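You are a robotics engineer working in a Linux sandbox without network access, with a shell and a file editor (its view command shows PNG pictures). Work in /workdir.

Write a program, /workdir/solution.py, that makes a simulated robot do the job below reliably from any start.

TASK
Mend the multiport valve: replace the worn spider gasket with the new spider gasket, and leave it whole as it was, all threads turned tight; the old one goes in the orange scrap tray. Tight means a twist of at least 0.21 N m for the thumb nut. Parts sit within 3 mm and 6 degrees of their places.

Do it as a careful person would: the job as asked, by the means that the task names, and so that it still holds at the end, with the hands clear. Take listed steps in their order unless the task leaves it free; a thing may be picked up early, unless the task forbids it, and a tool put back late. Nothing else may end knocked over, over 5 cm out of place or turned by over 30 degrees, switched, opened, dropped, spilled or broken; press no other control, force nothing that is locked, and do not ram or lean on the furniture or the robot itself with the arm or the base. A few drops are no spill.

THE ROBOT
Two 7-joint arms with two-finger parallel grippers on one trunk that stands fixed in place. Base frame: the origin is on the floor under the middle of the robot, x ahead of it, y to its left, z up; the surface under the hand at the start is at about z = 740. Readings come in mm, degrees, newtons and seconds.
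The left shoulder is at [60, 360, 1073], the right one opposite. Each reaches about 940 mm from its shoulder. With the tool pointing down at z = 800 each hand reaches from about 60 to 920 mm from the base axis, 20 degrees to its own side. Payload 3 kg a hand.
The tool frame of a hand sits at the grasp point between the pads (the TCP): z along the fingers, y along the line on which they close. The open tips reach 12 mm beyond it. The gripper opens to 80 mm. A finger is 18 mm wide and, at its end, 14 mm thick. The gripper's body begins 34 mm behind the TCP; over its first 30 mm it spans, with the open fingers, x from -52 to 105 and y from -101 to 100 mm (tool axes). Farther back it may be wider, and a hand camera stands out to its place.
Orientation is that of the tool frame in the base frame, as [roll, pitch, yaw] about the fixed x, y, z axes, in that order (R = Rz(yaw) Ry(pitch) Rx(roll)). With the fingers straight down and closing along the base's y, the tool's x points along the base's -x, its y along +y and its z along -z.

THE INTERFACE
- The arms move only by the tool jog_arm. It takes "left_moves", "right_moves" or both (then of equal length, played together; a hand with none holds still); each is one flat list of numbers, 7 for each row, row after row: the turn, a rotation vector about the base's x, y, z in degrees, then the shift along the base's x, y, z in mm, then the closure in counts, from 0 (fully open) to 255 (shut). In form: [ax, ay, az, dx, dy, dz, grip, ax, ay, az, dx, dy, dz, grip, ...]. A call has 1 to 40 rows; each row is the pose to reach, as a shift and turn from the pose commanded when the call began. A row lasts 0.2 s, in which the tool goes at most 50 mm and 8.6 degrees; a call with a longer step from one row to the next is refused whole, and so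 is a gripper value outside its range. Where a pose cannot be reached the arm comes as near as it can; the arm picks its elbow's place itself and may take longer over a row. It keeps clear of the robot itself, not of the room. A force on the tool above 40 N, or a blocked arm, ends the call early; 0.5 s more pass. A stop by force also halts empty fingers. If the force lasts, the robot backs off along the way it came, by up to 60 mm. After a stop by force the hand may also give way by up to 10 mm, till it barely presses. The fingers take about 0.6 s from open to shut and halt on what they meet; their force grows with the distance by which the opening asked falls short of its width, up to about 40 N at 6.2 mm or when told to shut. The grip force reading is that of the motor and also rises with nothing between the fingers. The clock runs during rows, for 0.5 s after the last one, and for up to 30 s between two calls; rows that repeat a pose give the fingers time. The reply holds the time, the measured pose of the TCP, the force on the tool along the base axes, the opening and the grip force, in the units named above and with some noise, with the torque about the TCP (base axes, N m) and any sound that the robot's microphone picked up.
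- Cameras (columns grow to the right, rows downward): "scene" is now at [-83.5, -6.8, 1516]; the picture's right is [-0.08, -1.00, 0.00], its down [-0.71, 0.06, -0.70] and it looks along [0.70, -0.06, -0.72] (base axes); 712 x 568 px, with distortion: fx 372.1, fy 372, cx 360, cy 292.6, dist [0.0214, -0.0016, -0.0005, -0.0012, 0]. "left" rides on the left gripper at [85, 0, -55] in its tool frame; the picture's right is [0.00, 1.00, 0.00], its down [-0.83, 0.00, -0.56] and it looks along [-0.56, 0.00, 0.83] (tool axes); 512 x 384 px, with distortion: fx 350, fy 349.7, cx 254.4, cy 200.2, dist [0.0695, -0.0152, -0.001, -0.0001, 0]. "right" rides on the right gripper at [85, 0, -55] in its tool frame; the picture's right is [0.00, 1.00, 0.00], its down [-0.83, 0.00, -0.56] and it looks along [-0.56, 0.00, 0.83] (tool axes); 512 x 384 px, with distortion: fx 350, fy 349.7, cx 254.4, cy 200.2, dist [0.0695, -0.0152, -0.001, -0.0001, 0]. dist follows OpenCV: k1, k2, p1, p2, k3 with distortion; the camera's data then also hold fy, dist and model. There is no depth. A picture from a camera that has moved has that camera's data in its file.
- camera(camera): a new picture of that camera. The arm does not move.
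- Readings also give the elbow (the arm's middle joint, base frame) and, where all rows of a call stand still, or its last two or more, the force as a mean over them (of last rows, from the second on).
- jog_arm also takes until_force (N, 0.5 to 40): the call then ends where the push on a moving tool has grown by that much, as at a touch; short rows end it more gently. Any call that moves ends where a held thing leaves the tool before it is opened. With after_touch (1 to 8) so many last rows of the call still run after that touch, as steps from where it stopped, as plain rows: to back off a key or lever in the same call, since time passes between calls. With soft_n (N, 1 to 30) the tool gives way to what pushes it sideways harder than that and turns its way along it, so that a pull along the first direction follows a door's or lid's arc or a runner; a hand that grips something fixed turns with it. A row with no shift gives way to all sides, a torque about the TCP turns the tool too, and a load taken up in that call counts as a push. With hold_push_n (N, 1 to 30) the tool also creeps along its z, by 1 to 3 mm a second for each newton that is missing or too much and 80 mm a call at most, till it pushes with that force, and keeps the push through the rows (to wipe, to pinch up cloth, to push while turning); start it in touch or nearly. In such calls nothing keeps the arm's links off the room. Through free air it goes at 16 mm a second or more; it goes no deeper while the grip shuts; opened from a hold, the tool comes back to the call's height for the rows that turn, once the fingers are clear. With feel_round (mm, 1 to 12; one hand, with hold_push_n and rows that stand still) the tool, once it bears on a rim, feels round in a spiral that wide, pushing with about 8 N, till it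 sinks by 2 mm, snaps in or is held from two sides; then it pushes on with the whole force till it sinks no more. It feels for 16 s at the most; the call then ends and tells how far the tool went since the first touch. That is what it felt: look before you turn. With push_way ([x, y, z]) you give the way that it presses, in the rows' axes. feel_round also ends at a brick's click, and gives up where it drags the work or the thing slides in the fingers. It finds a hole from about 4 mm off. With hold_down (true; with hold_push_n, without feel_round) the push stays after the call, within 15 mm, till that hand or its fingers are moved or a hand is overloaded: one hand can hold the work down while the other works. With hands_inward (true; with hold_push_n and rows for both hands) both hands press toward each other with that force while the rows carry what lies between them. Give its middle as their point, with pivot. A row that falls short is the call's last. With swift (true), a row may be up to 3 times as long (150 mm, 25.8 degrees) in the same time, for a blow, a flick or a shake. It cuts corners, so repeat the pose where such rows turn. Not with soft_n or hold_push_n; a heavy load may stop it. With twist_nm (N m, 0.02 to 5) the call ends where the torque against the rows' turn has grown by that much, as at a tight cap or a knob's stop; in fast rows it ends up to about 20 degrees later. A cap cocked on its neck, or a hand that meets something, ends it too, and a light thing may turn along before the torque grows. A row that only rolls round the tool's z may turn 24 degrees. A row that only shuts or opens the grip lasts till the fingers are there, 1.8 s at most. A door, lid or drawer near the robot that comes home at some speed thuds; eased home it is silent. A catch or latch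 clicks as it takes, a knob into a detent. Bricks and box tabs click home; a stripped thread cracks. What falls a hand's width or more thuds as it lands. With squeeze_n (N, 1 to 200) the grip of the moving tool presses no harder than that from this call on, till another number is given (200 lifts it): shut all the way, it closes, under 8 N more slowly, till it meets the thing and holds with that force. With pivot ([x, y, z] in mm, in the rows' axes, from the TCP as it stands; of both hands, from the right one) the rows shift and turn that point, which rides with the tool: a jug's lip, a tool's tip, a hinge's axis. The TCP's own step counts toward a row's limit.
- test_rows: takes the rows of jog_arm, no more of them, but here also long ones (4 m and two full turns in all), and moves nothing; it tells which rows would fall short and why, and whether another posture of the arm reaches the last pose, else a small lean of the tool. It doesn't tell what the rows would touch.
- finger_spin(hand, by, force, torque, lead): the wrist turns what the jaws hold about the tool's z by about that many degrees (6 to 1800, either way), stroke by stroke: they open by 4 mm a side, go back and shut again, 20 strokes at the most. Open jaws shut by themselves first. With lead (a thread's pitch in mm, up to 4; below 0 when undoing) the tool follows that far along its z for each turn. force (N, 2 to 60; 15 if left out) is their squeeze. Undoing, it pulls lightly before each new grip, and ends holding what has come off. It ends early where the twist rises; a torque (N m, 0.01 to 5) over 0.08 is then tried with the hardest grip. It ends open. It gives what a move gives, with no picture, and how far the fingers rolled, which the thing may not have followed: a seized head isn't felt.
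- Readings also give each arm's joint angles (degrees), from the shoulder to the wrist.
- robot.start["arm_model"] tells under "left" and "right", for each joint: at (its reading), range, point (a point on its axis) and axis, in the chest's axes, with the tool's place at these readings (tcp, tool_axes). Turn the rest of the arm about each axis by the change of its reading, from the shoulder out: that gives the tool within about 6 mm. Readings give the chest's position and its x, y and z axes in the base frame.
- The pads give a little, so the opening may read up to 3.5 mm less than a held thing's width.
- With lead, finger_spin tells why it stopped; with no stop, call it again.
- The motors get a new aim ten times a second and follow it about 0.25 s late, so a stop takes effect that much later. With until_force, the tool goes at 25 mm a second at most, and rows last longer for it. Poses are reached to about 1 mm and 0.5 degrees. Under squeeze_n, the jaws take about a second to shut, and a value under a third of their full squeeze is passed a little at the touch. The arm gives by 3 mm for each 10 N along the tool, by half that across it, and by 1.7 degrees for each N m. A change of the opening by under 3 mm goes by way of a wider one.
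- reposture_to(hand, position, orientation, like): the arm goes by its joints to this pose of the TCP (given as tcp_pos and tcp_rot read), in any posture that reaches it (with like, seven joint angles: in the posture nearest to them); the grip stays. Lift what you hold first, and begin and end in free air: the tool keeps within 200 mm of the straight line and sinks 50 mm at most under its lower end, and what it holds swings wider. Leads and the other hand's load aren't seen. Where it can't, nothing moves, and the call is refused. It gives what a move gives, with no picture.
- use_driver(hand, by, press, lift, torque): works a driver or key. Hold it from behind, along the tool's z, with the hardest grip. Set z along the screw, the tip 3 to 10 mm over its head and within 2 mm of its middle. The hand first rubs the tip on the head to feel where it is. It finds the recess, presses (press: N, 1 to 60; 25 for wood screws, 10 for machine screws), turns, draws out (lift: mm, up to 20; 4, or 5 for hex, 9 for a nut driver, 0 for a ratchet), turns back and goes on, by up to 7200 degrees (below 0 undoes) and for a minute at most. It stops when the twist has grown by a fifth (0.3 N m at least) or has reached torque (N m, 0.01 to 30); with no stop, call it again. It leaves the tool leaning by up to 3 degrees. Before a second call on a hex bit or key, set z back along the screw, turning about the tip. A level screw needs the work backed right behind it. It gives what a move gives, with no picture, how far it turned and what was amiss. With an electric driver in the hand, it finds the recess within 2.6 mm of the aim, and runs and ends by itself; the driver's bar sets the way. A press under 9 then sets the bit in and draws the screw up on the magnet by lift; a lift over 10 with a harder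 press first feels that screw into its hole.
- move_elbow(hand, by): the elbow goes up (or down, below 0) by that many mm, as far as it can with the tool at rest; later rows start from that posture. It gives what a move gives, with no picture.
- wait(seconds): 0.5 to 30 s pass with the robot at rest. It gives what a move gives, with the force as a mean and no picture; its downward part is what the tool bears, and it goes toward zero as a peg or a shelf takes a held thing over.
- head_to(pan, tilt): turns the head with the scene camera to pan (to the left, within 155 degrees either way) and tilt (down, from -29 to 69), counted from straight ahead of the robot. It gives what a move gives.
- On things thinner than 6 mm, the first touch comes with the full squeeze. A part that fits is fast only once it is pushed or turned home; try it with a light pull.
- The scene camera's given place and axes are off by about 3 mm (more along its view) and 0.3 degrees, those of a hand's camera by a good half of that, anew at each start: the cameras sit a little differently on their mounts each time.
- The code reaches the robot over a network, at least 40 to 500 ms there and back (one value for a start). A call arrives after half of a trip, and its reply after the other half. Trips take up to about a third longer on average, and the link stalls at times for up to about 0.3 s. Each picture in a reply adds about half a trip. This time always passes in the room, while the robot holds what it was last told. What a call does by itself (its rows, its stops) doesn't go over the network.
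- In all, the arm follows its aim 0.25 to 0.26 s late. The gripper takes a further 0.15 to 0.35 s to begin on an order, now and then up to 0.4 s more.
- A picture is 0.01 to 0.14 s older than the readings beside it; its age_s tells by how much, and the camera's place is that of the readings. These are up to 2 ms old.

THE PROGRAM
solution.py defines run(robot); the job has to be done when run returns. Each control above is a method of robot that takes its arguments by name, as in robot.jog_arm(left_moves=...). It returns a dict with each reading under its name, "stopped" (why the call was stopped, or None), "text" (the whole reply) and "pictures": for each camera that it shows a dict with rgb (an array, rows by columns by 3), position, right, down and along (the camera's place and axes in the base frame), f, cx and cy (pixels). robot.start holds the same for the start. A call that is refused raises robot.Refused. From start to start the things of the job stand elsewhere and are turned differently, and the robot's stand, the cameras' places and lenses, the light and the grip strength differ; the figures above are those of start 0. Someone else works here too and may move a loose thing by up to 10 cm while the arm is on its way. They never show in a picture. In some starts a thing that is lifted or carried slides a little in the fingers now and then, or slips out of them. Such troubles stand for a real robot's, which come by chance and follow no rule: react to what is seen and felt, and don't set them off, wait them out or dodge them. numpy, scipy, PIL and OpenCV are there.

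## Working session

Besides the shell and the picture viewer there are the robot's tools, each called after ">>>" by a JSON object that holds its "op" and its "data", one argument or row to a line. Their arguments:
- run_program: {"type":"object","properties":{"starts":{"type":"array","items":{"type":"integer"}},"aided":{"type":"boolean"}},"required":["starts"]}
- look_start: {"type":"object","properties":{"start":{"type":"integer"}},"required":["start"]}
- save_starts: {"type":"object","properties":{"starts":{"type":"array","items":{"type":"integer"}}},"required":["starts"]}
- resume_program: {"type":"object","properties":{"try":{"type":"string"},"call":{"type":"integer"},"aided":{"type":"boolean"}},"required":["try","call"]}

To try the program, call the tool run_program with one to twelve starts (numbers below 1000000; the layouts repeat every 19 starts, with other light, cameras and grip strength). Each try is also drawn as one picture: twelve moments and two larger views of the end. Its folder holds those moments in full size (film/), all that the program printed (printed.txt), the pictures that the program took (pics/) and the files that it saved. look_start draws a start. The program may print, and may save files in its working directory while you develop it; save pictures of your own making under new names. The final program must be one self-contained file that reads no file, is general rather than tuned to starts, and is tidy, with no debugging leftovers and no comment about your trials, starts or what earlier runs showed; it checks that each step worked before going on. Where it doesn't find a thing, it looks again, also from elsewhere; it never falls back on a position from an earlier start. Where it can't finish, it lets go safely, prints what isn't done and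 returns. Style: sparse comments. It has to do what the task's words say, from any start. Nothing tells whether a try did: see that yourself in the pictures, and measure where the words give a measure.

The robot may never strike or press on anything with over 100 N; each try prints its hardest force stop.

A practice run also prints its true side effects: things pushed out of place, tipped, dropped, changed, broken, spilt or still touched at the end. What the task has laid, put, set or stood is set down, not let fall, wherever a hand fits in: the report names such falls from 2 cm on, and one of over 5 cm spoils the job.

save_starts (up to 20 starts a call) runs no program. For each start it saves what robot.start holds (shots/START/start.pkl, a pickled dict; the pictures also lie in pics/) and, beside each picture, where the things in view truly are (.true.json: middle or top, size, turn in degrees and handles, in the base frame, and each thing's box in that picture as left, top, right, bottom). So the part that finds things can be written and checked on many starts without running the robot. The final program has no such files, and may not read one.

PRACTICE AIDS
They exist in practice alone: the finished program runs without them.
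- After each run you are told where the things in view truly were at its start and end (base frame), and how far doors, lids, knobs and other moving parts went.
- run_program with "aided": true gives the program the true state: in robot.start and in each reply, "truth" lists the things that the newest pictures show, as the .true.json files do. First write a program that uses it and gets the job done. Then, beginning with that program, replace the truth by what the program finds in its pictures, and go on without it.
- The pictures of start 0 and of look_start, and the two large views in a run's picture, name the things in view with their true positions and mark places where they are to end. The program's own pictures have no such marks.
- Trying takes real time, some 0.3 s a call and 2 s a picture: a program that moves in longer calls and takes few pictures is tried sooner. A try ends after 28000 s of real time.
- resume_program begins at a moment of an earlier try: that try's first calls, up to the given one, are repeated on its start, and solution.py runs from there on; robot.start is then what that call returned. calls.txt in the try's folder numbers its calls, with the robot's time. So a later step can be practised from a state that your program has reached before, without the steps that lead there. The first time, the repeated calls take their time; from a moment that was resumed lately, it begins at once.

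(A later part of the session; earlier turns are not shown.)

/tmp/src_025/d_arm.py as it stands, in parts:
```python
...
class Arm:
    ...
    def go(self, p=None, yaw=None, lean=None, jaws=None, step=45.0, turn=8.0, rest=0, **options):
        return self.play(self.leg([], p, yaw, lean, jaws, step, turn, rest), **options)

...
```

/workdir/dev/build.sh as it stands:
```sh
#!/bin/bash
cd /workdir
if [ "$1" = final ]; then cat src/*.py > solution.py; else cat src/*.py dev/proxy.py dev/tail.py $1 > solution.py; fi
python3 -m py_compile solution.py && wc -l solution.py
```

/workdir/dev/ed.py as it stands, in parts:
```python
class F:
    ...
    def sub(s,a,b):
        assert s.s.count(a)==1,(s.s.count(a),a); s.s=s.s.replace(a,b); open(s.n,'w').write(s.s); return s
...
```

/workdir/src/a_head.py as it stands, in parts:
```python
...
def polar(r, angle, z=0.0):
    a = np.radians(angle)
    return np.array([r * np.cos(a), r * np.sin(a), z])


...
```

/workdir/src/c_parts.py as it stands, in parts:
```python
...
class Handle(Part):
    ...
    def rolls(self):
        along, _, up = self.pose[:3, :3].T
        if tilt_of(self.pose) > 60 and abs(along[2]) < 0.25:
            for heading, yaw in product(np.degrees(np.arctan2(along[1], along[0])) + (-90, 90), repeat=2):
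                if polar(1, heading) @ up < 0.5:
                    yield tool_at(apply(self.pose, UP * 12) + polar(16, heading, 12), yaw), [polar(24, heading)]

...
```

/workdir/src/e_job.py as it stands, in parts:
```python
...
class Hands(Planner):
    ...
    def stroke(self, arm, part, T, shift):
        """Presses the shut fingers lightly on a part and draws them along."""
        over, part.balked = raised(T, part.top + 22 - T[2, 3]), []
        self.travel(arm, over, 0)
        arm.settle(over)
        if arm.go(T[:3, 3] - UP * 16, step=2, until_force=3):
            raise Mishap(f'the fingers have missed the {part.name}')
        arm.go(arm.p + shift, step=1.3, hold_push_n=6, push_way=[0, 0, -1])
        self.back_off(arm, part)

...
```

```bash
cd /workdir && sed -n 283,462p src/e_job.py
```

```text
    def berth(self, part, grip, taken, margin):
        """The handiest place where the part and the hand have room, as a pose and a footprint."""
        places, footprint = self.handy_places(part), part.posts + [(0, 0, 22, 0)]
        for turn in turned(pose_at(0, yaw_of(self.valve)), part.parked):
            free = places
            for x, y, r, _ in placed(footprint, turn):
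                points = free + (x, y, 0)
                free = free[np.minimum(self.room(points[:, :2]), beside(points, taken).min(1)) > r + margin]
            for place in free[:300]:
                merit, pose = self.stance(part, pose_at(place) @ turn, grip, margin=10)
                if merit > 0:
                    return pose, placed(footprint, pose)
        return None, None

    def vacancy(self, part):
        """A bare place for the part that leaves room for those still to come off; what rolls chooses first."""
        coming = [t for t in self.things if t.fitted and t is not part and not isinstance(t, Gasket)]
        queue = sorted([part] + coming, key=lambda other: -other.size)
        nuts_first = sorted(queue, key=lambda other: not isinstance(other, Nut))
        for wanted in (nuts_first, queue, [other for other in queue if other.size >= part.size], [part]):
            for margins in ((35, 22, 10), (22, 10), (10,)):
                taken, plan = self.posts(but=part)[1:], {}
                for other in wanted:
                    grip = part.grip if other is part else tool_at(*other.grips[0])
                    berths = (self.berth(other, grip, taken, margin) for margin in margins)
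                    plan[other], footprint = next((b for b in berths if b[0] is not None), (None, None))
                    if footprint is None:
                        break
                    taken = np.vstack([taken, footprint])
                else:
                    return plan[part]
        return None

    def choose_berth(self, part):
        """Where a part is to wait; the other arm takes over if its own has no room for it."""
        for arm in sorted((self.left, self.right), key=lambda arm: arm is not part.arm):
            part.arm = arm
            merit, part.pose, part.grip = self.best_grip(part)
            berth = self.vacancy(part) if merit > 0 else None
            if berth is not None:
                return berth
        raise Mishap(f'there is no room for the {part.name}')

    def first_reached(self, arm, options):
        """The best of (merit, tool pose, ...) that the arm gets to, or None."""
        for option in sorted(options, key=lambda option: -option[0])[:20]:
            self.bring_out(arm)
            if arm.reaches(self.route(arm, option[1])[1:]):
                return option
        return None

    def pickups(self, arm, part):
        """Ways to take a part however it lies: merit, tool pose, opening and grip."""
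        posts, own = self.posts(but=part), placed(part.posts, part.pose)
        posts = posts[beside(own, posts).min(0) < 180]
        lifts = np.arange(0, part.hull[:, 2].max() / 4, 1.5)[:7]
        strays = sorted(product(range(-40, 41, 10), {0, part.shove, -part.shove}, lifts), key=lambda s: np.abs(s).sum())
        for grip in part.holds() if len(part.balked) < 3 else ():
            exact = part.pose @ grip
            p, yaw, lean = arm.aim(exact)
            if abs(exact[2, 1]) > 0.5 or not -56 < lean < 30 or clearance(apply(exact, HAND), own) < 1:
                continue
            tip = lean_of(grip) if abs(grip[2, 1]) < 0.5 else 180
            worth = -100 * (not -61 < tip < 46) - abs(tip) / 3 - abs(lean) / 4 - 40 * abs(exact[2, 1])
            worth -= 60 * sum(np.allclose(exact[:3, :3], T[:3, :3], atol=0.4) for T in part.balked)
            for turn, shove, lift in strays:
                T = tool_at(p + UP * lift, yaw + turn, lean) @ pose_at((0, shove, 0))
                (spare, unhandy), jaws = arm.ease(T), part.jaws + 8 + 2 * abs(shove)
                if spare < 4:
                    continue
                free = min(clearance(apply(T, fingers(jaws)), posts), clearance(apply(T, HAND), posts) - 3)
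                if free > 0.3:
                    merit = worth - abs(turn) - abs(shove) - lift + min(free, spare - 4, 8) - unhandy
                    yield merit + self.chance.normal(0, 3), T, jaws, grip @ pose_at(exact[2, :3] * lift)
                    break

    def strokes(self, arm, part, wanted):
        """Those of the wanted strokes for which the hand and the part have room: merit, tool pose and shift."""
        posts, hull = self.posts(but=part), apply(part.pose, part.hull)
        posts = posts[beside(hull, posts).min(0) < 230]
        walls, hand = posts[1:][posts[1:, 3] > hull[:, 2].min() + 8], np.vstack([HAND, fingers(0) * (0.8, 0.8, 0.5)])

        def room(shift):
            return beside(hull + shift, walls).min(1, initial=60).mean()

        def is_free(T):
            return arm.ease(T)[0] > 4 and clearance(apply(T, hand), posts) > 3

        for tips, shifts in wanted:
            T = tips @ pose_at(-UP * 12)
            for shift in shifts if is_free(T) else ():
                end = part.middle(part.pose) + shift
                if all(room(s) > min(room(0) - 1, 25) and is_free(pose_at(s) @ T) for s in np.linspace(0, shift, 4)):
                    merit = room(shift) - max(flat(end - arm.shoulder) - 700, 0) - max(100 - self.brink(end[:2])[0], 0)
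                    yield merit - abs(lean_of(T)) / 4 - arm.ease(T)[1] + self.chance.normal(0, 2), T, shift

    def layings(self, arm, part, place):
        """Ways to put the load on a place, upright if the hand can, else with its top toward its arm."""
        posts, tips = self.posts()[1:], fingers(part.jaws + 8)
        for lean in {0, arm.lean, *np.clip(lean_of(part.grip), -45, (10, 20, 28, 34))}:
            for yaw in range(0, 360, 15):
                T = tool_at(0, yaw, lean)
                hull = apply(T @ inv(part.grip), part.hull)
                T[:3, 3] = place - (*hull[:, :2].mean(0), hull[:, 2].min())
                pose, hull = T @ inv(part.grip), hull + T[:3, 3]
                hand = np.vstack([apply(T, HAND) - UP * 3, apply(T, tips) + UP * 3])
                spare, unhandy = arm.ease(T)
                if (spare < 5 or hand[:, 2].min() < self.table or self.room(hull[:, :2]).min() <= 0
                        or clearance(np.vstack([hand, hull]), posts) < 8):
                    continue
                if tilt_of(pose) < 45:
                    amiss = 2 * tilt_of(pose) + abs(wrap(yaw_of(pose) - yaw_of(self.valve), part.symmetry)) / 8
                else:
                    amiss = 120 + abs(tilt_of(pose) - 82) + 40 * pose[:3, 2] @ polar(1, arm.bearing(place))
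                    amiss += np.ptp(hull[:, 2])
                yield self.chance.normal(0, 2) - amiss - unhandy, T

    def setdowns(self, arm, part):
        """Ways to put the load on a roomy place: merit and tool pose."""
        places, options = self.places, []
        free = np.minimum(self.room(places[:, :2]) + 20, beside(places, self.posts()[1:]).min(1)).clip(0, 140)
        reach = np.array([np.linalg.norm((places - a.shoulder)[:, :2], axis=1) for a in (arm, part.arm)])
        worth = free / 3 - np.linalg.norm(places - arm.p, axis=1) / 20
        worth -= (reach.max(0) - 730).clip(0) / 2 + (150 - self.brink(places[:, :2])).clip(0) / 3
        order = [i for i in np.argsort(-worth) if free[i] > part.radius + 8 and reach[0, i] < 800][:500]
        for i in order[::len(order) // 80 + 1]:
            options += [(worth[i] + merit, T) for merit, T in self.layings(arm, part, places[i])]
            if len(options) > 400:
                break
        return options


# ---------------------------------------------------------------- handling

class Hands(Planner):
    """Taking, setting down, fitting and turning."""
    TWIST = 0.36

    def descend(self, arm, part, T, short):
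        """Lowers the open fingers round a part; they may stop short by so much."""
        arm.settle(raised(T, part.top + 22 - T[2, 3]))
        arm.go(T[:3, 3], step=4, until_force=5)
        if arm.p[2] > T[2, 3] + short:
            raise Mishap(f'the fingers have landed on something at the {part.name}')

    def reach_for(self, part):
        """Brings the open fingers round a part, after a last look from close by if it stands loose."""
        arm = part.arm
        view = None if part.fitted else self.locate(arm, part, [part.pose])
        self.choose_grip(part)
        T = part.pose @ part.grip
        self.travel(arm, raised(T, part.top + 22 - T[2, 3]), part.jaws)
        if view:
            close = arm.snap()
            pose, share = fit([close], part.outline, part.pose, part.slack)
            if share < 0.5 or apart(pose, part.pose) > 6:
                raise Mishap(f'the {part.name} is no longer where it was')
            part.pose, _ = fit([view, close], part.outline, pose, part.slack, reaches=(2.5, 2.5))
        self.descend(arm, part, part.pose @ part.grip, 2.5)

    def check_hold(self, arm, part, play=2.5):
        if abs(arm.opening - part.width) > play:
            raise Mishap(f'the fingers have missed the {part.name}')

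    def lift(self, arm, part, height):
        start = arm.p
        arm.load, part.fitted, part.astray, part.balked = part, False, 1, []
        top = start + UP * height
        if not arm.rises(top, step=5, until_force=15) and not arm.rises(top, step=3, soft_n=2):
            arm.go(start, step=2, until_force=5)
            self.release(arm)
            raise Mishap(f'the {part.name} is stuck')

    def take(self, part):
        arm = part.arm
        arm.set_jaws(0)
        self.check_hold(arm, part)
        if isinstance(part, Nut) and part.fitted:
            self.unscrew(arm, part)
        self.lift(arm, part, part.entry + 8 if part.fitted else 20)
```

```bash
cd /workdir && cat src/a_head.py src/b_vis.py
```

```text
"""Replace the spider gasket of a multiport valve.

Lengths are in mm and angles in degrees. A pose is a 4 x 4 matrix. A part's frame has its origin
on its axis at its foot; the valve's frame lies on the table with x toward the FILTER mark.
"""
from itertools import product

import cv2
import numpy as np
from scipy.interpolate import RegularGridInterpolator
from scipy.ndimage import map_coordinates, maximum_filter1d
from scipy.spatial import ConvexHull
from scipy.spatial.transform import Rotation

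UP = np.array([0.0, 0.0, 1.0])


# ---------------------------------------------------------------- geometry

def polar(r, angle, z=0.0):
    a = np.radians(angle)
    return np.array([r * np.cos(a), r * np.sin(a), z])


def wrap(angle, period=360.0):
    return (angle + period / 2) % period - period / 2


def pose_at(p, yaw=0.0):
    T = np.eye(4)
    T[:3, :3] = Rotation.from_euler('z', yaw, degrees=True).as_matrix()
    T[:3, 3] = p
    return T


def tool_at(p, yaw=0.0, lean=0.0):
    """Fingers down, closing across the heading yaw; lean tips them toward that heading."""
    T = pose_at(p)
    T[:3, :3] = Rotation.from_euler('ZY', [yaw, 180 - lean], degrees=True).as_matrix()
    return T


def nudge(v):
    T = pose_at(v[:3])
    T[:3, :3] = Rotation.from_rotvec(v[3:], degrees=True).as_matrix()
    return T


def inv(T):
    return np.linalg.inv(T)


def apply(T, P):
    return np.asarray(P, float) @ T[:3, :3].T + T[:3, 3]


def yaw_of(T):
    return np.degrees(np.arctan2(-T[0, 1], T[1, 1]))


def tilt_of(T):
    return np.degrees(np.arccos(np.clip(T[2, 2], -1, 1)))


def lean_of(tool):
    return np.degrees(np.arctan2(tool[:3, 2] @ polar(1, yaw_of(tool)), -tool[2, 2]))


def flat(v):
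    return float(np.hypot(v[0], v[1]))


def unit(v):
    return v / np.linalg.norm(v, axis=-1, keepdims=True)


def apart(A, B):
    return flat(A[:3, 3] - B[:3, 3])


def raised(T, height):
    return pose_at(UP * height) @ T


def levelled(T, z):
    return pose_at((*T[:2, 3], z), yaw_of(T))


def turned(T, angles):
    return [T @ pose_at(0, angle) for angle in angles]


def placed(posts, T):
    """Posts are upright cylinders (x, y, radius, top) that stand for a thing's bulk."""
    x, y, r, top = np.array(posts, float).reshape(-1, 4).T
    head, foot = apply(T, np.c_[x, y, top]), apply(T, np.c_[x, y, np.minimum(top, 0)])
    return np.c_[head[:, :2], r, np.maximum(head, foot)[:, 2] + r * flat(T[:3, 2])]


def beside(points, posts):
    return np.linalg.norm(points[:, None, :2] - posts[:, :2], axis=2) - posts[:, 2]


def clearance(points, posts):
    return np.maximum(beside(points, posts), points[:, None, 2] - posts[:, 3]).min(initial=1000)


# ---------------------------------------------------------------- outlines

class Wall:
    """An upright wall from z0 to z1 (None: that edge is left out); the cue is higher inside it."""

    def __init__(self, points, normals, z0, z1, cue):
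        self.points, self.normals = (np.c_[np.asarray(v, float), np.zeros(len(v))] for v in (points, normals))
        self.along, self.z0, self.z1, self.cue = np.cross(UP, self.normals), z0, z1, cue

    def outline(self, eye):
        """Points on its silhouette, with the way along it and the way out."""
        faces = ((eye[:2] - self.points[:, :2]) * self.normals[:, :2]).sum(1) > 0
        rows = []
        for z, outward in ((self.z0, -1), (self.z1, 1)):
            if z is not None:
                shown = faces != ((eye[2] - z) * outward > 0)
                rows.append(np.hstack([self.points + UP * z, self.along, self.normals + UP * outward / 20])[shown])
        return np.vstack(rows)


class Rod:
    """The two flanks of an upright cylinder."""

    def __init__(self, r, z0, z1, cue):
        self.r, self.z, self.cue = r, np.linspace(z0, z1, 10), cue

    def outline(self, eye):
        toward = np.degrees(np.arctan2(eye[1], eye[0]))
        aside = np.degrees(np.arccos(min(1.0, self.r / max(flat(eye), 1e-6))))
        N = np.repeat([polar(1, toward + s * aside) for s in (-1, 1)], len(self.z), 0)
        return np.hstack([N * self.r + np.outer(np.tile(self.z, 2), UP), np.tile(UP, (len(N), 1)), N])


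class Under:
    """A shape that is partly hidden by a disc of radius r at height z."""

    def __init__(self, shape, r, z):
        self.shape, self.r, self.z, self.cue = shape, r, z, shape.cue

    def outline(self, eye):
        rows = self.shape.outline(eye)
        P = rows[:, :3]
        through = P + (eye - P) * (self.z - P[:, 2:]) / np.maximum(eye[2] - P[:, 2:], 1e-3)
        return rows[np.linalg.norm(through[:, :2], axis=1) > self.r]


class Line:
    """A straight edge of a sheet."""

    def __init__(self, a, b, normal, cue):
        along = np.subtract(b, a) / np.linalg.norm(np.subtract(b, a))
        self.rows, self.cue = np.array([[*p, *along, *normal] for p in np.linspace(a, b, 40)]), cue

    def outline(self, eye):
        return self.rows


class Solid:
    """Convex pieces, each given by its corners; it may be seen from any side."""

    def __init__(self, pieces, cue, gap=2.0):
        self.pieces, self.cue, self.gap = [np.array(piece, float) for piece in pieces], cue, gap

    def outline(self, eye):
        across = np.cross(eye, (1, 0.1, 0))
        axes = unit(np.array([across, np.cross(across, eye), -eye]))

        def seen(P):
            q = (P - eye) @ axes.T
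            return q / q[:, 2:]

        hulls, rows = [ConvexHull(seen(piece)[:, :2]) for piece in self.pieces], []
        for piece, hull in zip(self.pieces, hulls):
            ring = piece[[*hull.vertices, hull.vertices[0]]]
            sides = np.diff(ring, axis=0)
            ends = np.r_[0, np.cumsum(np.linalg.norm(sides @ axes[:2].T, axis=1))]
            share, i = np.modf(np.interp(np.arange(0, ends[-1], self.gap), ends, range(len(ends))))
            P, along = ring[i.astype(int)] + share[:, None] * sides[i.astype(int)], unit(sides[i.astype(int)])
            rows.append(np.hstack([P, along, unit(np.cross(along, P - eye))]))
        rows = np.vstack(rows)
        return rows[np.all([(seen(rows[:, :3]) @ hull.equations.T).max(1) > -1e-6 for hull in hulls], 0)]


def arc(r, z0, z1, cue, centre=(0, 0, 0), span=(0, 360), inward=False, gap=3.0):
    count = max(2, int(np.radians(span[1] - span[0]) * r / gap))
    a = np.radians(span[0] + (np.arange(count) + 0.5) / count * (span[1] - span[0]))
    N = np.c_[np.cos(a), np.sin(a)]
    return Wall(N * r + centre[:2], -N if inward else N, z0, z1, cue)


def sides(corners, z0, z1, cue, turn=0.0, gap=3.0):
    """Straight walls through the corners, with the inside on their left."""
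    corners = np.asarray(corners, float) @ pose_at(0, turn)[:2, :2].T
    points, normals = [], []
    for a, b in zip(corners, corners[1:]):
        length = flat(b - a)
        count = max(1, int(length / gap))
        points += [a + (b - a) * (i + 0.5) / count for i in range(count)]
        normals += [np.array([b[1] - a[1], a[0] - b[0]]) / length] * count
    return Wall(points, normals, z0, z1, cue)


def bar(x0, x1, half, z0, z1, cue, turn=0.0, gap=3.0):
    return [sides([(x0, -half), (x1, -half)], z0, z1, cue, turn, gap),
            sides([(x1, half), (x0, half)], z0, z1, cue, turn, gap)]


def block(low, high, radii):
    """The corners of a box whose edges are rounded by radii along x, y and z."""
    ways = np.array(list(product((-1, -0.01, 0.01, 1), repeat=3)))
    return np.where(ways > 0, np.subtract(high, radii), np.add(low, radii)) + unit(ways * radii) * radii


def trace(model, pose, eye, project):
    """For each cue: the points of a model's outline, where they are projected to and the way out there."""
    eye = apply(inv(pose), eye)
    for cue in sorted({shape.cue for shape in model}):
        P, along, out = np.hsplit(np.vstack([shape.outline(eye) for shape in model if shape.cue == cue]), 3)
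        uv, along, out = np.vsplit(project(apply(pose, np.vstack([P, P + along / 5, P + out / 5]))), 3)
        n = (along - uv)[:, ::-1] * (1, -1)
        n *= (np.sign(((out - uv) * n).sum(1)) / (np.linalg.norm(n, axis=1) + 1e-9))[:, None]
        yield cue, P, uv, n


# ---------------------------------------------------------------- pictures

def camera_pose(picture):
    T = pose_at(picture['position'])
    u, _, vt = np.linalg.svd(np.array([picture[k] for k in ('right', 'down', 'along')], float).T)
    T[:3, :3] = u @ vt
    return T


class View:
    """A picture. mount is the correction to its camera's place, shared by that camera's pictures."""

    def __init__(self, picture, mount, tool=None, opening=80.0):
        self.rgb = cv2.GaussianBlur(np.asarray(picture['rgb'], np.float32), (0, 0), 0.7)
        self.given = camera_pose(picture)
        self.focal = np.array([picture['f'], picture.get('fy', picture['f'])], float)
        self.centre = np.array([picture['cx'], picture['cy']], float)
        self.dist = np.asarray(picture.get('dist', np.zeros(5)), float)
        self.mount, self.tool, self.cues = mount, tool, {}
        self.clear = np.zeros(self.rgb.shape[:2], np.uint8)
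        self.clear[3:-3, 3:-3] = 1
        if tool is not None:
            for s in (-1, 1):
                finger = [(x, s * (opening / 2 + y), z) for x in (-10, 10)
                          for y, z in ((-1.5, 13), (15, 13), (15, -4), (-1.5, -30), (34, -30))]
                hull = cv2.convexHull(self.project(apply(tool, finger)).round().astype(np.int32))
                cv2.fillConvexPoly(self.clear, hull, 0)

    @property
    def camera(self):
        return self.given @ nudge(self.mount)

    def project(self, P, camera=None):
        q = apply(inv(self.camera if camera is None else camera), P)
        x, y = np.clip(q[..., :2] / np.maximum(q[..., 2:], 1.0), -1.6, 1.6).T
        k1, k2, p1, p2, k3 = self.dist
        r2 = x * x + y * y
        k = 1 + r2 * (k1 + r2 * (k2 + r2 * k3))
        return np.stack([x * k + 2 * p1 * x * y + p2 * (r2 + 2 * x * x),
                         y * k + 2 * p2 * x * y + p1 * (r2 + 2 * y * y)]).T * self.focal + self.centre

    def cue(self, name):
        if name not in self.cues:
            r, g, b = np.moveaxis(self.rgb, 2, 0)
            total = r + g + b + 30
            self.cues[name] = {
                'red': lambda: (r - g) / total * 1.5,
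                'blue': lambda: (b - np.maximum(r, g)) / total * 1.5,
                'azure': lambda: cv2.morphologyEx(self.cue('blue').clip(0.09), cv2.MORPH_OPEN, np.ones((5, 5))),
                'cool': lambda: (b - r) / total * 1.5,
                'warm': lambda: (r - b) / total * 1.5,
                'pale': lambda: np.sqrt(b / 255),
                'light': lambda: np.log(total) / 2,
                'dim': lambda: -np.log(r + 10) / 2,
            }[name]()
        return self.cues[name]

    def sample(self, image, uv):
        return map_coordinates(image, [uv[..., 1], uv[..., 0]], order=1, mode='nearest')

    def sees(self, uv):
        return map_coordinates(self.clear, [uv[..., 1], uv[..., 0]], order=0, mode='constant') > 0

    def overhead(self, name, centre, half, cell):
        """The cue on the level plane through centre, and where it is seen; x runs along the rows."""
        ticks = np.arange(-int(half / cell), int(half / cell) + 1) * cell
        x, y = np.meshgrid(ticks, ticks)
        uv = self.project(np.c_[x.ravel(), y.ravel(), np.zeros(x.size)] + centre).reshape(x.shape + (2,))
        return self.sample(self.cue(name), uv).astype(np.float32), self.sees(uv)


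def edges(view, model, pose, reach):
    """Model points, their normals in the picture and the edges found within reach pixels."""
    steps = np.arange(-reach - 1, reach + 1.01, 0.5)
    near = np.arange(-2.5, 2.51, 0.5)
    found = []
    for cue, P, uv, n in trace(model, pose, view.camera[:3, 3], view.project):
        seen = view.sees(uv + 3 * n) & view.sees(uv - 3 * n)
        P, uv, n, each = P[seen], uv[seen], n[seen], np.arange(seen.sum())
        line = uv[:, None] + steps[:, None] * n[:, None]
        profile = view.sample(view.cue(cue), line)
        drop = (profile[:, :-4] - profile[:, 4:]) * view.sees(line[:, 2:-2])
        i = np.argmax(drop * (1 - 0.5 * (steps[2:-2] / reach) ** 2), 1)
        strength = ((drop[each, i] - 0.025) / 0.04).clip(0, 1)
        # The cue picks the edge; the plain colour step places it without bias.
        line = line[each, i + 2][:, None] + near[:, None] * n[:, None]
        colour = np.dstack([view.sample(view.rgb[..., k], line) for k in range(3)])
        level = (colour * (colour[:, :1] - colour[:, -1:])).sum(2)
        drop = level[:, :-2] - level[:, 2:]
        i = drop[:, 1:-1].argmax(1) + 1
        a, b, c = (drop[each, i + k] for k in (-1, 0, 1))
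        rest = 0.25 * ((a - c) / np.minimum(a - 2 * b + c, -1e-6)).clip(-1, 1)
        found.append(np.c_[P, n, line[each, i + 1] + rest[:, None] * n, strength])
    return np.vstack(found)


def misses(view, pose, found):
    return ((view.project(apply(pose, found[:, :3])) - found[:, 5:7]) * found[:, 3:5]).sum(1)


def agreement(view, model, pose):
    """The share of a model's outline that a view bears out; little of it may be out of sight."""
    found = edges(view, model, pose, 2.5)
    whole = sum(len(P) for _, P, _, _ in trace(model, pose, view.camera[:3, 3], view.project))
    return np.sum((np.abs(misses(view, pose, found)) < 1.3) & (found[:, 7] > 0.5)) / max(len(found), 0.8 * whole)


def fit(views, model, pose, slack, frame=None, mounts=(), reaches=(10, 6, 4, 2.5, 2.5)):
    """The pose that lays the model on the edges in the views, and the share of it that agrees.

    slack is the expected error along and about the axes of frame; mounts are refined as well.
    """
    frame = pose if frame is None else frame
    spread = np.concatenate([slack] + [[1.8, 1.8, 1.8, 0.18, 0.18, 0.18]] * len(mounts))
    x = np.concatenate([np.zeros(6)] + list(mounts))

    def moved(v):
        for i, mount in enumerate(mounts):
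            mount[:] = v[6 * i + 6:6 * i + 12]
        return frame @ nudge(v[:6]) @ inv(frame) @ pose

    def errors(v):
        T = moved(v)
        return np.concatenate([misses(view, T, e) for view, e in zip(views, found)])

    for reach in reaches:
        found = [edges(view, model, moved(x), reach) for view in views]
        strength = np.concatenate([e[:, 7] for e in found])
        if len(strength) < 12:
            return moved(x), 0.0
        r = errors(x)
        J = np.array([errors(x + 1e-3 * d) - r for d in np.eye(len(x))]).T / 1e-3
        step = np.zeros(len(x))
        for scale in np.geomspace(reach / 2, max(0.6, reach / 5), 8):
            w = strength / (1 + ((r + J @ step) / scale) ** 2) ** 2
            step = -np.linalg.solve(J.T @ (J * w[:, None]) + np.diag(spread ** -2.0), J.T @ (w * r) + x / spread ** 2)
        x = x + step
    return moved(x), float(np.mean((np.abs(errors(x)) < 1.3) & (strength > 0.5)))


def search(view, model, guesses, radius, cell=1.5, count=1):
    """Shifts the guesses, which lie at one place, on the level by up to radius; gives the best matches."""
    eye = view.camera[:3, 3]
    points = np.vstack([P for _, P, _, _ in trace(model, guesses[0], eye, view.project)])
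    level = apply(guesses[0], points)[:, 2].mean()
    centre = np.array([*guesses[0][:2, 3], level])

    def on_level(P):
        return (eye + (P - eye) * ((level - eye[2]) / np.minimum(P[:, 2:] - eye[2], -1)) - centre)[:, :2] / cell

    size = int((np.linalg.norm(points[:, :2], axis=1).max() + 30) / cell)
    slopes = {}
    for cue in {shape.cue for shape in model}:
        image, seen = view.overhead(cue, centre, (int(radius / cell) + size + 0.5) * cell, cell)
        image = cv2.GaussianBlur(image, (0, 0), 1.0)
        g = np.dstack([cv2.Sobel(image, cv2.CV_32F, 1, 0), cv2.Sobel(image, cv2.CV_32F, 0, 1)]) / 8
        g *= (cv2.erode(seen.astype(np.uint8), np.ones((3, 3))) / (np.linalg.norm(g, axis=2) + 0.03))[..., None]
        slopes[cue] = g.astype(np.float32)
    best, which = -1.0, 0
    for k, guess in enumerate(guesses):
        score, total = 0, 0
        for cue, _, at, n in trace(model, guess, eye, on_level):
            stamp = np.zeros((2 * size + 1, 2 * size + 1, 2), np.float32)
            np.add.at(stamp, tuple((at.round().astype(int) + size).clip(0, 2 * size).T[::-1]), -n)
            score, total = score + cv2.matchTemplate(slopes[cue], stamp, cv2.TM_CCORR), total + len(n)
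        best, which = np.maximum(best, score / total), np.where(score / total > best, k, which)
    matches = []
    for _ in range(count):
        j, i = np.unravel_index(best.argmax(), best.shape)
        shift = (np.array([i, j]) - best.shape[0] // 2) * cell
        matches.append((pose_at([*shift, 0]) @ guesses[which[j, i]], float(best[j, i])))
        cv2.circle(best, (int(i), int(j)), int(20 / cell), -1, -1)
    return matches
```

```bash
cd /workdir && cat dev/x8.py dev/x3.py dev/ev.sh dev/proxy.py dev/tail.py dev/w45.py dev/ed.py; ls runs
```

```text
# practice only: drop one part beside the valve again and again
PLAN={}
def run(robot):
    robot=Proxy(robot); _robot.append(robot); job=Job(robot); job.persist(3,job.prepare)
    rng=np.random.default_rng([SEED,int(abs(robot.start['left_tcp_pos'][0])*10)])
    steps=list(job.steps)
    for step in steps[:STEP]: job.persist(8,job.attempt,*step)
    step,part=steps[STEP]
    def fumble(part):
        part.goal=part.seat; job.reach_for(part); job.take(part); arm=part.arm
        r,a=rng.uniform(*RANGE),arm.sign*rng.uniform(60,125)
        P=pose_at(job.valve[:3,3]+polar(r,a,part.level+part.entry+15),rng.uniform(-TURN,TURN))
        P=job.stance(part,P,part.grip)[1]
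        job.travel(arm,P@part.grip); log('** FUMBLE',part.name,round(r),round(a)); job.release(arm); part.astray=1
    try:
        for k in range(CYCLES):
            try: fumble(part)
            except Mishap as m: log('PRINT',m)
            job.free_hand(); n=robot.n
            job.persist(8,job.attempt,job.put_on,part); print('RECOVERED',k,robot.n-n)
    except Impasse as m: print('LOST',k,m)
    job.persist(4,job.clear_away)

# practice only: let go of the load now and then, to exercise the recovery
_play=Arm.play; _rng=[]; _dropped={}
RATE=0.007; SEED=5
def _pl(self,rows,**options):
    if not _rng: _rng.append(np.random.default_rng([SEED,int(abs(self.robot.start['left_tcp_pos'][0])*10)]))
    rng=_rng[0]; part=self.load
    if part and 'hold_push_n' not in options and _dropped.get(part.name,0)<2 and rng.random()<RATE*len(rows):
        k=int(rng.integers(len(rows))); _dropped[part.name]=_dropped.get(part.name,0)+1
        log('** FUMBLE',part.name,'row',k,'of',len(rows),'at',rows[min(k+2,len(rows)-1)][0],options)
        cut=rows[:k]+[(p,y,l,part.width+7) for p,y,l,_ in rows[k:k+3]]
        rest=rows[k+3:] or rows[-1:]; rows=cut+[cut[-1]]*3+[(*cut[-1][:3],0)]*2
        self.load=None
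        ok=_play(self,rows,**options)
        if not ok: _play(self,self.leg([],jaws=0,rest=2))
        self.load=part
        if self.opening<0.5*part.width: raise Mishap(f'the {self.unload().name} has slipped out')
        log('** still held'); return ok and _play(self,rest,**options)
    return _play(self,rows,**options)
Arm.play=_pl
#!/bin/bash
grep -v '^#\|^     >>\|   pair' /workdir/runs/$1/log.txt | grep "MISHAP\|DROP\|FUMBLE\|found\|option\|RECOV\|still held${2:+\|$2}" | sed 's/np.float64//g;s/array//g;s/\(\.[0-9]\)[0-9]\{4,\}\(e-[0-9]*\)\?/\1/g;s/  */ /g' | uniq | cut -c1-190

# ---- practice logging (not part of the program)
_log=open('log.txt','w',buffering=1)
np.set_printoptions(precision=2,suppress=True,linewidth=220)
def log(*a): _log.write(' '.join(str(x) for x in a)+'\n')
def show(T): return 'None' if T is None else f'{T[:3,3]} yaw {yaw_of(T):.1f} tilt {tilt_of(T):.1f}'
class Proxy:
    def __init__(s,r): s._r=r; s.start=r.start; s.Refused=r.Refused; s.n=0; s.truth=r.start.get('truth',[]); s.t=0; s.w=None
    def __getattr__(s,name):
        f=getattr(s._r,name)
        def call(**kw):
            try: rep=f(**kw)
            except s.Refused as e:
                log('REFUSED',name,e); raise
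            s.n+=1
            if name=='test_rows':
                log(f'#{s.n} test_rows',rep['text'][:200]); return rep
            s.t=rep.get('time',s.t)
            sides=[d for d in ('left','right') if d+'_moves' in kw or d in (kw.get('camera'),kw.get('hand'))]
            opt={k:(len(v)//7 if k.endswith('moves') else v) for k,v in kw.items()}
            line=f"#{s.n} {s.t:.1f} {name[:3]} "+','.join(f'{k[:7]}={v}' for k,v in opt.items())
            for d in sides:
                if name!='camera': line+=f" p{rep[d+'_tcp_pos']} r{rep[d+'_tcp_rot']} F{rep[d+'_wrist_force']} Mz{rep[d+'_moment'][2]} w{rep[d+'_grip_width']} g{rep[d+'_grasp_force']} J{[round(j) for j in rep[d+'_joint angles'][:3]]} j7 {rep[d+'_joint angles'][6]}".replace(', ',' ')
            log(line)
            if 'left_grip_width' in rep: s.w={d:rep[d+'_grip_width'] for d in ('left','right')}
            ex=[l for l in rep['text'].split('\n') if l.strip() and not l.startswith(('left_','right_','time','chest','head pan','stops so far','left joints allow','right joints allow'))]
            if ex and name!='camera': log('     >>',' | '.join(ex)[:170])
            if name=='camera' and 'truth' in rep:
                s.truth=rep['truth']
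                import json
                open('truth.txt','a').write(json.dumps({'n':s.n,'truth':rep['truth'],'w':s.w})+'\n')
            return rep
        return call
    def tell(s,*names):
        for o in s.truth:
            if any(n in o['name'] for n in names) and 'centre' in o: log('   T',o['name'],o['centre'],'yaw',o['yaw'],'tilt',o['tilt'],o['foot_top_z'])
import traceback,functools,pickle,json
_run=run
def _tell(robot,part,pose=None):
    key={'thumb':'thumb nut','worn':'worn','new':'new spider','scrap':'orange'}.get(part.name.split()[0],part.name)
    pose=part.pose if pose is None else pose
    c=[o for o in robot.truth if key in o['name'] and 'centre' in o]
    if not c or pose is None: return ''
    off={'handle':(-36,0,12),'cover':(16,0,23.5),'rotor':(0,0,42),'thumb':(0,0,17),'scrap':(0,0,12.5)}.get(part.name.split()[0],(0,0,3.5))
    e=apply(pose,off); o=min(c,key=lambda o:np.linalg.norm(e-o['centre']))
    return f" | est-true {e-o['centre']} dyaw {wrap(yaw_of(pose)-o['yaw']-90,part.symmetry):.1f} true {o['centre']} yaw {o['yaw']+90} tilt {o['tilt']}"
def _wrap(cls,name,after=None):
    f=getattr(cls,name)
    @functools.wraps(f)
    def g(self,*a,**k):
        names=[x.name for x in a if isinstance(x,Thing)]
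        if after is None: log('==',name,*names)
        try: r=f(self,*a,**k)
        except (Mishap,Impasse) as m:
            if not getattr(m,'logged',0): log('!! MISHAP in',name,m); m.logged=1
            raise
        if after: after(self,r,*a)
        return r
    setattr(cls,name,g)
for n in ('take_off','put_on','scrap','take','seat','set_down','unscrew','screw','rescue','lay','free_hand','find','stroke','pick_up'): _wrap(Job,n)
_wrap(Job,'calibrate',lambda s,r,arm,*a: log('-- calibrate',arm.side,show(r),'q',round(_q[-1],2),'mount',json.dumps(list(arm.mount))))
_wrap(Job,'locate',lambda s,r,arm,t,*a: log('-- locate',t.name,show(t.pose),_tell(s.robot,t)))
_wrap(Job,'find',lambda s,r,t: log('-- found',t.name,show(t.pose),'axis',t.pose[:3,2],_tell(s.robot,t)))
_wrap(Job,'reach_for',lambda s,r,t: log('-- reach_for',t.name,show(t.pose),'q',np.round(_q[-2:],2),_tell(s.robot,t)))
_wrap(Job,'vacancy',lambda s,r,t: log('-- vacancy',t.name,show(r)))
_wrap(Job,'stands_twist',lambda s,r,arm,t,*a: log('-- twist',r,t.turned))
_wrap(Job,'first_reached',lambda s,r,arm,o: log('-- option',arm.side,r and (round(r[0]),arm.aim(r[1]),r[2:3],len(r)>3 and lean_of(r[3]))))
def _regard(s,r,arm):
    t=arm.load; nom=t.nominal; D=inv(t.grip)@nom
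    log('-- regard',t.name,'slide',D[:3,3],Rotation.from_matrix(D[:3,:3]).as_rotvec(degrees=True),'q',np.round(_q[-8:],2),_tell(s.robot,t,arm.tool@inv(t.grip)))
_wrap(Job,'regard',_regard)
_wrap(Job,'choose_grip',lambda s,r,t: setattr(t,'nominal',t.grip))
_wrap(Job,'sink',lambda s,r,arm,t,T: log('-- sink',t.name,r,'off',arm.tool[:3,3]-T[:3,3]))
_wrap(Job,'spot',lambda s,r,v,t,g: log('-- spot',t.name,show(r),'q',np.round(_q[-4:],2)))
_wrap(Part,'lies_at',lambda s,r,g: log('-- lies_at',s.name,r,show(inv(g)@s.pose),'q',round(_q[-1],2),_tell(_robot[0],s)))
_fit=fit; _q=[0]; _robot=[]
def fit(*a,**k):
    r=_fit(*a,**k); _q.append(r[1]); return r
_ff=fit_freely
def fit_freely(views,part,pose):
    r=_ff(views,part,pose)
    if len(views)>1: log('   pair',part.middle(r[0]),f'tilt {tilt_of(r[0]):.0f} q {r[1]:.2f}')
    return r
_si=sightings
def sightings(*a):
    r=sorted(_si(*a),key=lambda m:-m[1]); log('-- sightings',*[f'{a[1].middle(T).round()} t{tilt_of(T):.0f} q{q:.2f};' for T,q in r[:5]]); return r
_print=print
def print(*a): _print(*a); log('PRINT',*a)
def run(robot):
    _robot.append(Proxy(robot))
    try: _run(_robot[0])
    except Exception:
        log(traceback.format_exc()); raise

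# checkpoints
import io,base64,zlib
RESUME=None
class _P(pickle.Pickler):
    def persistent_id(s,o):
        if isinstance(o,Proxy): return 'robot'
        if isinstance(o,type) and o.__name__ in globals() and o.__module__==Job.__module__: return 'C'+o.__name__
def _dump(job):
    for a in (job.left,job.right): a.reply={k:v for k,v in a.reply.items() if k not in('pictures','arm_model')}
    d=dict(job.__dict__); d['steps']=[(f.__name__,p) for f,p in job.steps]
    with open(f'state{job.robot.n}.pkl','wb') as f: _P(f).dump(d)
def _load(job,data):
    class U(pickle.Unpickler):
        def persistent_load(s,k): return job.robot if k=='robot' else globals()[k[1:]]
    job.__dict__.update(U(io.BytesIO(data)).load()); job.steps=[(getattr(job,f),p) for f,p in job.steps]
_persist,_prepare,_init=Job.persist,Job.prepare,Job.__init__
def _pe(s,tries,action,*a):
    if action.__name__=='attempt': log('== CHECKPOINT',14-len(s.steps),'call',s.robot.n); _dump(s)
    return _persist(s,tries,action,*a)
def _prep(s):
    if RESUME is None: _prepare(s)
def _in(s,robot):
    if RESUME is None: return _init(s,robot)
    s.robot=robot; robot.n=RESUME[0]; _load(s,zlib.decompress(base64.b64decode(RESUME[1])))
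Job.persist,Job.prepare,Job.__init__=_pe,_prep,_in
exec(open('/workdir/dev/w42.py').read().split("if __name__=='__main__':\n    ims")[0])
for run,job,part in cases():
    print(run,part.name,part.middle(part.pose))
    for arm in (job.left,job.right):
        t=time.time(); o=sorted(job.strokes(arm,part,part.drags()),key=lambda o:-o[0])
        print('  ',arm.side,len(o),round(time.time()-t,1),'s',[(round(m),np.hstack(arm.aim(T)),s) for m,T,s in o[:1]])
class F:
    def __init__(s,n): s.n='/workdir/'+n; s.s=open(s.n).read()
    def sub(s,a,b):
        assert s.s.count(a)==1,(s.s.count(a),a); s.s=s.s.replace(a,b); open(s.n,'w').write(s.s); return s
    def span(s,a,b,new):
        i=s.s.index(a); return s.sub(s.s[i:s.s.index(b,i)],new)
002_start0
003_start0
004_start0
005_start0
006_start0
007_start0
008_start0
009_start0
009_start1
009_start10
009_start14
009_start18
009_start3
010_start0
011_start0
012_start0
013_start0
013_start1
013_start10
013_start3
014_start12
014_start17
014_start5
014_start9
015_start12
015_start17
015_start5
015_start9
016_start0
016_start12
016_start13
016_start17
016_start2
016_start4
016_start5
016_start7
017_start0
017_start12
017_start17
017_start2
018_start0
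018_start12
018_start17
018_start2
019_start2
020_start0
021_start0
021_start12
021_start17
021_start2
022_start0
022_start13
022_start5
022_start7
023_start1
023_start14
023_start6
023_start9
024_start6
025_start1
025_start14
025_start6
025_start9
026_start2
026_start22
026_start24
026_start32
027_start114
027_start117
027_start118
027_start121
027_start122
027_start124
027_start125
027_start126
027_start129
027_start130
027_start131
027_start132
028_start304
028_start305
028_start306
028_start308
028_start309
028_start310
028_start311
028_start312
028_start316
028_start317
028_start318
028_start319
029_start400
029_start401
029_start403
029_start404
029_start405
029_start406
029_start407
029_start411
029_start412
029_start413
029_start414
029_start416
030_start494
030_start497
030_start498
030_start499
030_start501
030_start503
030_start504
030_start505
030_start506
030_start507
030_start510
030_start512
031_start506
032_start608
032_start610
032_start612
032_start613
032_start614
032_start615
032_start616
032_start620
032_start621
032_start622
032_start623
032_start626
033_start703
033_start704
033_start705
033_start706
033_start707
033_start708
033_start709
033_start710
033_start711
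033_start712
033_start713
033_start714
034_start711
035_start709
035_start711
036_start706
036_start709
036_start711
037_start703
037_start707
037_start708
037_start709
038_start711
038_start730
039_start711
039_start730
```

```bash
cd /workdir && python3 - <<'E'
import sys; sys.path.insert(0,'dev')
from ed import F
F('src/c_parts.py').sub("polar(16, heading, 12), yaw), [polar(24, heading)]","polar(17, heading, 12), yaw), [polar(18, heading)]")
F('src/e_job.py').sub("arm.go(arm.p + shift, step=1.3, hold_push_n=6","arm.go(arm.p + shift, step=2, rest=5, hold_push_n=6")
E
cat dev/w42.py; cat dev/off.py; cat dev/x7.py; timeout 500 python3 dev/w45.py
```

```text
exec(open('/workdir/dev/w37.py').read().split("if __name__=='__main__':\n  n=0")[0])
CASES=[('026_start22',594),('026_start32',39),('027_start129',215),('028_start311',133),('032_start614',348),('028_start306',208)]
def cases():
    for run,cp,name,T,tt in drops():
        if (run,cp) in CASES:
            job=patch(load(run,cp)); part=job.steps[0][1]; part.pose=T; part.fitted=False
            yield run,job,part
if __name__=='__main__':
    ims=[]
    for run,job,part in cases():
        plot(job,apply(part.pose,part.hull)); im=cv2.imread('/workdir/dev/m.png')[100:650,250:1450]
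        ims.append(cv2.putText(im.copy(),run,(10,30),0,1,(0,0,0),2))
    cv2.imwrite('/workdir/dev/m.png',cv2.resize(np.vstack([np.hstack(ims[i:i+2]) for i in (0,2,4)]),None,fx=.8,fy=.8,interpolation=cv2.INTER_AREA))
import sys,pickle,glob,json,time,io
import numpy as np
np.set_printoptions(precision=1,suppress=True,linewidth=200)
for f in sorted(glob.glob('/workdir/src/*.py')): exec(compile(open(f).read(),f,'exec'))
def load(run,call):
    job=Job.__new__(Job); job.robot=None
    class U(pickle.Unpickler):
        def persistent_load(s,k): return None if k=='robot' else globals()[k[1:]]
    job.__dict__.update(U(open(f'/workdir/runs/{run}/state{call}.pkl','rb')).load()); return job
def show(T): return f'{T[:3,3]} yaw {yaw_of(T):.1f} tilt {tilt_of(T):.1f} axis {T[:3,2].round(2).tolist()}'
def posed(p,axis,yaw=0):
    axis=np.array(axis,float); axis/=np.linalg.norm(axis); v=np.cross(UP,axis); a=np.degrees(np.arccos(axis[2]))
    v=v/np.linalg.norm(v)*a if np.linalg.norm(v)>1e-9 else np.array([a,0,0.])
    return nudge([*p,*v])@pose_at(0,yaw)
def trial(job,part,depth=0):
    for arm in job.nearest(part,part.pose[:3,3]):
        t=time.time(); o=sorted(job.pickups(arm,part),key=lambda o:-o[0])
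        print(' '*depth,arm.side,len(o),'pickups',round(time.time()-t,1),'s')
        if o: break
    else: return
    for m,T,j,g in o[:3]: print(' '*depth,'   ',round(m),arm.aim(T),'tip',round(lean_of(g)))
    _,T,_,part.grip=o[0]; arm.p,arm.yaw,arm.lean=arm.aim(raised(T,30)); arm.load=part
    t=time.time(); o=sorted(job.setdowns(arm,part),key=lambda o:-o[0]); print(' '*depth,len(o),'setdowns',round(time.time()-t,1),'s')
    for m,T in o[:2]: print(' '*depth,'   ',round(m),arm.aim(T),show(T@inv(part.grip)))
    arm.load=None
    if o:
        part.pose=o[0][1]@inv(part.grip)
        return tilt_of(part.pose)

def run(robot):
    robot=Proxy(robot); _robot.append(robot); job=Job(robot); job.prepare(); h=job.handle; job.persist(8,job.attempt,*job.steps[0]); arm=h.arm
    def views():
        robot.camera(camera=arm.side)
        o=[o for o in robot.truth if 'handle' in o['name']]; log('TRUTH',o); return o[0]
    o=views(); axis=h.pose[:3,0].copy()
    for sgn,off,sh,rest in [x for x in ((1,17,14,5),(-1,16,16,5),(1,17,17,5),(-1,18,12,5),(1,16,20,5),(-1,17,14,5)) for _ in range(4)]:
        axis=max([polar(1,o['yaw']+a) for a in range(0,360,90)],key=lambda v:v@axis)
        hub=np.array(o['centre'])+36*axis; way=np.cross(UP,axis)*sgn
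        h.pose=pose_at((*hub[:2],job.table),np.degrees(np.arctan2(axis[1],axis[0])))
        p=np.append(hub[:2],job.table+26+12)+way*off
        yaw=np.degrees(np.arctan2(way[1],way[0])); yaw=arm.bearing(p)+wrap(yaw-arm.bearing(p),180)
        job.travel(arm,tool_at(p+UP*8,yaw),0); arm.settle(tool_at(p+UP*8,yaw))
        arm.go(p-UP*12,step=2,until_force=3); log('ROLL',sgn,off,sh,'touch',arm.p[2]-job.table-12)
        arm.go(arm.p+way*sh,step=2,rest=rest,hold_push_n=6)
        arm.go(np.append(arm.p[:2],job.table+60),step=10); o=views()
026_start22 handle [684.7 216.5 756. ]
   left 1852 9.4 s [(29, array([720., 214., 778., -15.,   0.]), array([ -0., -45.,   0.]))]
   right 0 0.2 s []
026_start32 thumb nut 1 [ 915.6 -143.1  751.9]
   left 0 0.0 s []
   right 0 0.0 s []
027_start129 thumb nut 3 [ 815.8 -352.2  756.8]
   left 0 0.0 s []
   right 470 1.8 s [(-22, array([ 816., -352.,  775.,  -15.,    0.]), array([-22.5,  39. ,   0. ]))]
028_start306 worn gasket [743.2  32.9 780.8]
   left 807 6.0 s [(-18, array([724.,  22., 824., -45.,   0.]), array([ 0., 45.,  0.]))]
   right 226 3.1 s [(-63, array([724.,  22., 824.,   0.,   0.]), array([ 22.5, -39. ,   0. ]))]
028_start311 thumb nut 3 [847.7 -79.6 754.5]
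   left 0 0.0 s []
   right 0 0.1 s []
032_start614 handle [705.  166.6 749.5]
   left 796 7.9 s [(51, array([670.2, 171. , 769.6, -75. ,  15. ]), array([22.5, 39. ,  0. ]))]
   right 0 0.3 s []
```

```bash
cd /workdir && cp dev/x8.py dev/x.py && echo "SEED=1; STEP=7; RANGE=(20,220); TURN=30; CYCLES=5" >> dev/x.py && dev/build.sh dev/x.py
```

```text
1753 solution.py
```

>>> {"op": "run_program", "data": {
  "starts": [703,707,708,709],
  "aided": true
}}

```text
start 703: the program ran to its end; ended at 1164 s after 463 calls; force stops 0; side effects: none; picture: runs/040_start703/film.png
truly, at the start (base frame, mm): new spider gasket middle [660.0, -497.0, 763.0], turned -120.0 degrees; valve cover middle [696.0, -110.0, 851.0], turned -90.0 degrees; valve handle middle [644.0, -110.0, 887.0], turned -90.0 degrees; thumb nut middle [772.0, -110.0, 853.0], turned -90.0 degrees; thumb nut middle [627.0, -35.0, 853.0], turned -90.0 degrees; thumb nut middle [627.0, -186.0, 853.0], turned -90.0 degrees; scrap top [700.0, 290.0, 744.0], turned -90.0 degrees; orange scrap tray middle [700.0, 290.0, 752.0], turned -90.0 degrees
truly, at the end (base frame, mm): new spider gasket middle [632.0, -216.0, 798.0], turned -28.0 degrees; valve rotor middle [830.0, -461.0, 782.0], turned -90.0 degrees; coil spring middle [830.0, -460.0, 764.0], turned -90.0 degrees; valve cover middle [777.0, -702.0, 763.0], turned -90.0 degrees; valve handle middle [663.0, -351.0, 752.0], turned -90.0 degrees; thumb nut middle [780.0, -302.0, 757.0], turned 130.0 degrees; thumb nut middle [641.0, 69.0, 757.0], turned 136.0 degrees; thumb nut middle [790.0, -382.0, 757.0], turned 76.0 degrees; worn spider gasket middle [698.0, 288.0, 747.0], turned -90.0 degrees; scrap top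 [700.0, 289.0, 744.0], turned -90.0 degrees; gasket board middle [660.0, -497.0, 750.0], turned -120.0 degrees
RECOVERED 0 27
RECOVERED 1 87
RECOVERED 2 28
RECOVERED 3 30
LOST 4 the new gasket is not found

start 707: the program ran to its end; ended at 893 s after 324 calls; force stops 0; side effects: none; picture: runs/040_start707/film.png
truly, at the start (base frame, mm): new spider gasket middle [814.0, -385.0, 763.0], turned -103.0 degrees; valve cover middle [796.0, -110.0, 851.0], turned -90.0 degrees; valve handle middle [744.0, -110.0, 887.0], turned -90.0 degrees; thumb nut middle [872.0, -110.0, 853.0], turned -90.0 degrees; thumb nut middle [727.0, -35.0, 853.0], turned -90.0 degrees; thumb nut middle [727.0, -186.0, 853.0], turned -90.0 degrees; scrap top [800.0, 290.0, 744.0], turned -90.0 degrees; orange scrap tray middle [800.0, 290.0, 752.0], turned -90.0 degrees
truly, at the end (base frame, mm): new spider gasket middle [826.0, -216.0, 787.0], turned -148.0 degrees; valve rotor middle [700.0, 89.0, 782.0], turned -90.0 degrees; coil spring middle [700.0, 89.0, 764.0], turned -90.0 degrees; valve cover middle [756.0, -629.0, 763.0], turned -90.0 degrees; valve handle middle [669.0, -316.0, 752.0], turned 0.0 degrees; thumb nut middle [752.0, -731.0, 757.0], turned -39.0 degrees; thumb nut middle [810.0, 132.0, 757.0], turned 151.0 degrees; thumb nut middle [739.0, -530.0, 757.0], turned 76.0 degrees; worn spider gasket middle [803.0, 292.0, 747.0], turned -90.0 degrees; scrap top [802.0, 292.0, 744.0], turned -90.0 degrees
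Trouble: the thumb nut 2 has slipped out.
RECOVERED 0 31
LOST 1 the new gasket is not found

start 708: the program ran to its end; ended at 951 s after 287 calls; force stops 0; side effects: none; picture: runs/040_start708/film.png
truly, at the start (base frame, mm): new spider gasket middle [797.0, -276.0, 763.0], turned -82.0 degrees; valve cover middle [797.0, 40.0, 851.0], turned -90.0 degrees; valve handle middle [744.0, 40.0, 887.0], turned -90.0 degrees; thumb nut middle [872.0, 40.0, 853.0], turned -90.0 degrees; thumb nut middle [727.0, 115.0, 853.0], turned -90.0 degrees; thumb nut middle [727.0, -36.0, 853.0], turned -90.0 degrees; scrap top [800.0, 440.0, 744.0], turned -90.0 degrees
truly, at the end (base frame, mm): new spider gasket middle [737.0, -64.0, 795.0], turned -39.0 degrees; valve rotor middle [710.0, 619.0, 782.0], turned -90.0 degrees; coil spring middle [710.0, 619.0, 764.0], turned -90.0 degrees; valve cover middle [755.0, -552.0, 763.0], turned -90.0 degrees; valve handle middle [711.0, 720.0, 752.0], turned -90.0 degrees; thumb nut middle [699.0, 210.0, 757.0], turned 113.0 degrees; thumb nut middle [691.0, 288.0, 757.0], turned -163.0 degrees; thumb nut middle [730.0, -422.0, 757.0], turned 77.0 degrees; worn spider gasket middle [795.0, 442.0, 747.0], turned -18.0 degrees; scrap top [800.0, 440.0, 744.0], turned -90.0 degrees
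Trouble: the thumb nut 1 has not come down where it should.
LOST 0 the new gasket is not found

start 709: the program ran to its end; ended at 1445 s after 537 calls; force stops 6, the hardest at 40 N; side effects: none; picture: runs/040_start709/film.png
truly, at the start (base frame, mm): new spider gasket middle [837.0, -289.0, 763.0], turned -104.0 degrees; valve cover middle [697.0, 40.0, 851.0], turned -90.0 degrees; valve handle middle [644.0, 40.0, 887.0], turned -90.0 degrees; thumb nut middle [772.0, 40.0, 853.0], turned -90.0 degrees; thumb nut middle [627.0, 115.0, 853.0], turned -90.0 degrees; thumb nut middle [627.0, -36.0, 853.0], turned -90.0 degrees; scrap top [700.0, 440.0, 744.0], turned -90.0 degrees
truly, at the end (base frame, mm): new spider gasket middle [680.0, 39.0, 804.0], turned 126.0 degrees; valve rotor middle [680.0, 639.0, 782.0], turned -90.0 degrees; valve cover middle [637.0, 250.0, 763.0], turned -90.0 degrees; valve handle middle [754.0, 190.0, 752.0], turned -90.0 degrees; thumb nut middle [769.0, 240.0, 757.0], turned 48.0 degrees; thumb nut middle [720.0, 299.0, 757.0], turned 135.0 degrees; thumb nut middle [649.0, -141.0, 757.0], turned 138.0 degrees; worn spider gasket middle [700.0, 440.0, 747.0], turned -18.0 degrees; scrap top [700.0, 440.0, 744.0], turned -90.0 degrees
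RECOVERED 0 43
Trouble: the right hand has met something on its way.
RECOVERED 1 33
Trouble: the right hand has met something on its way.
RECOVERED 2 34
Trouble: the right hand has met something on its way.
RECOVERED 3 35
RECOVERED 4 220
```

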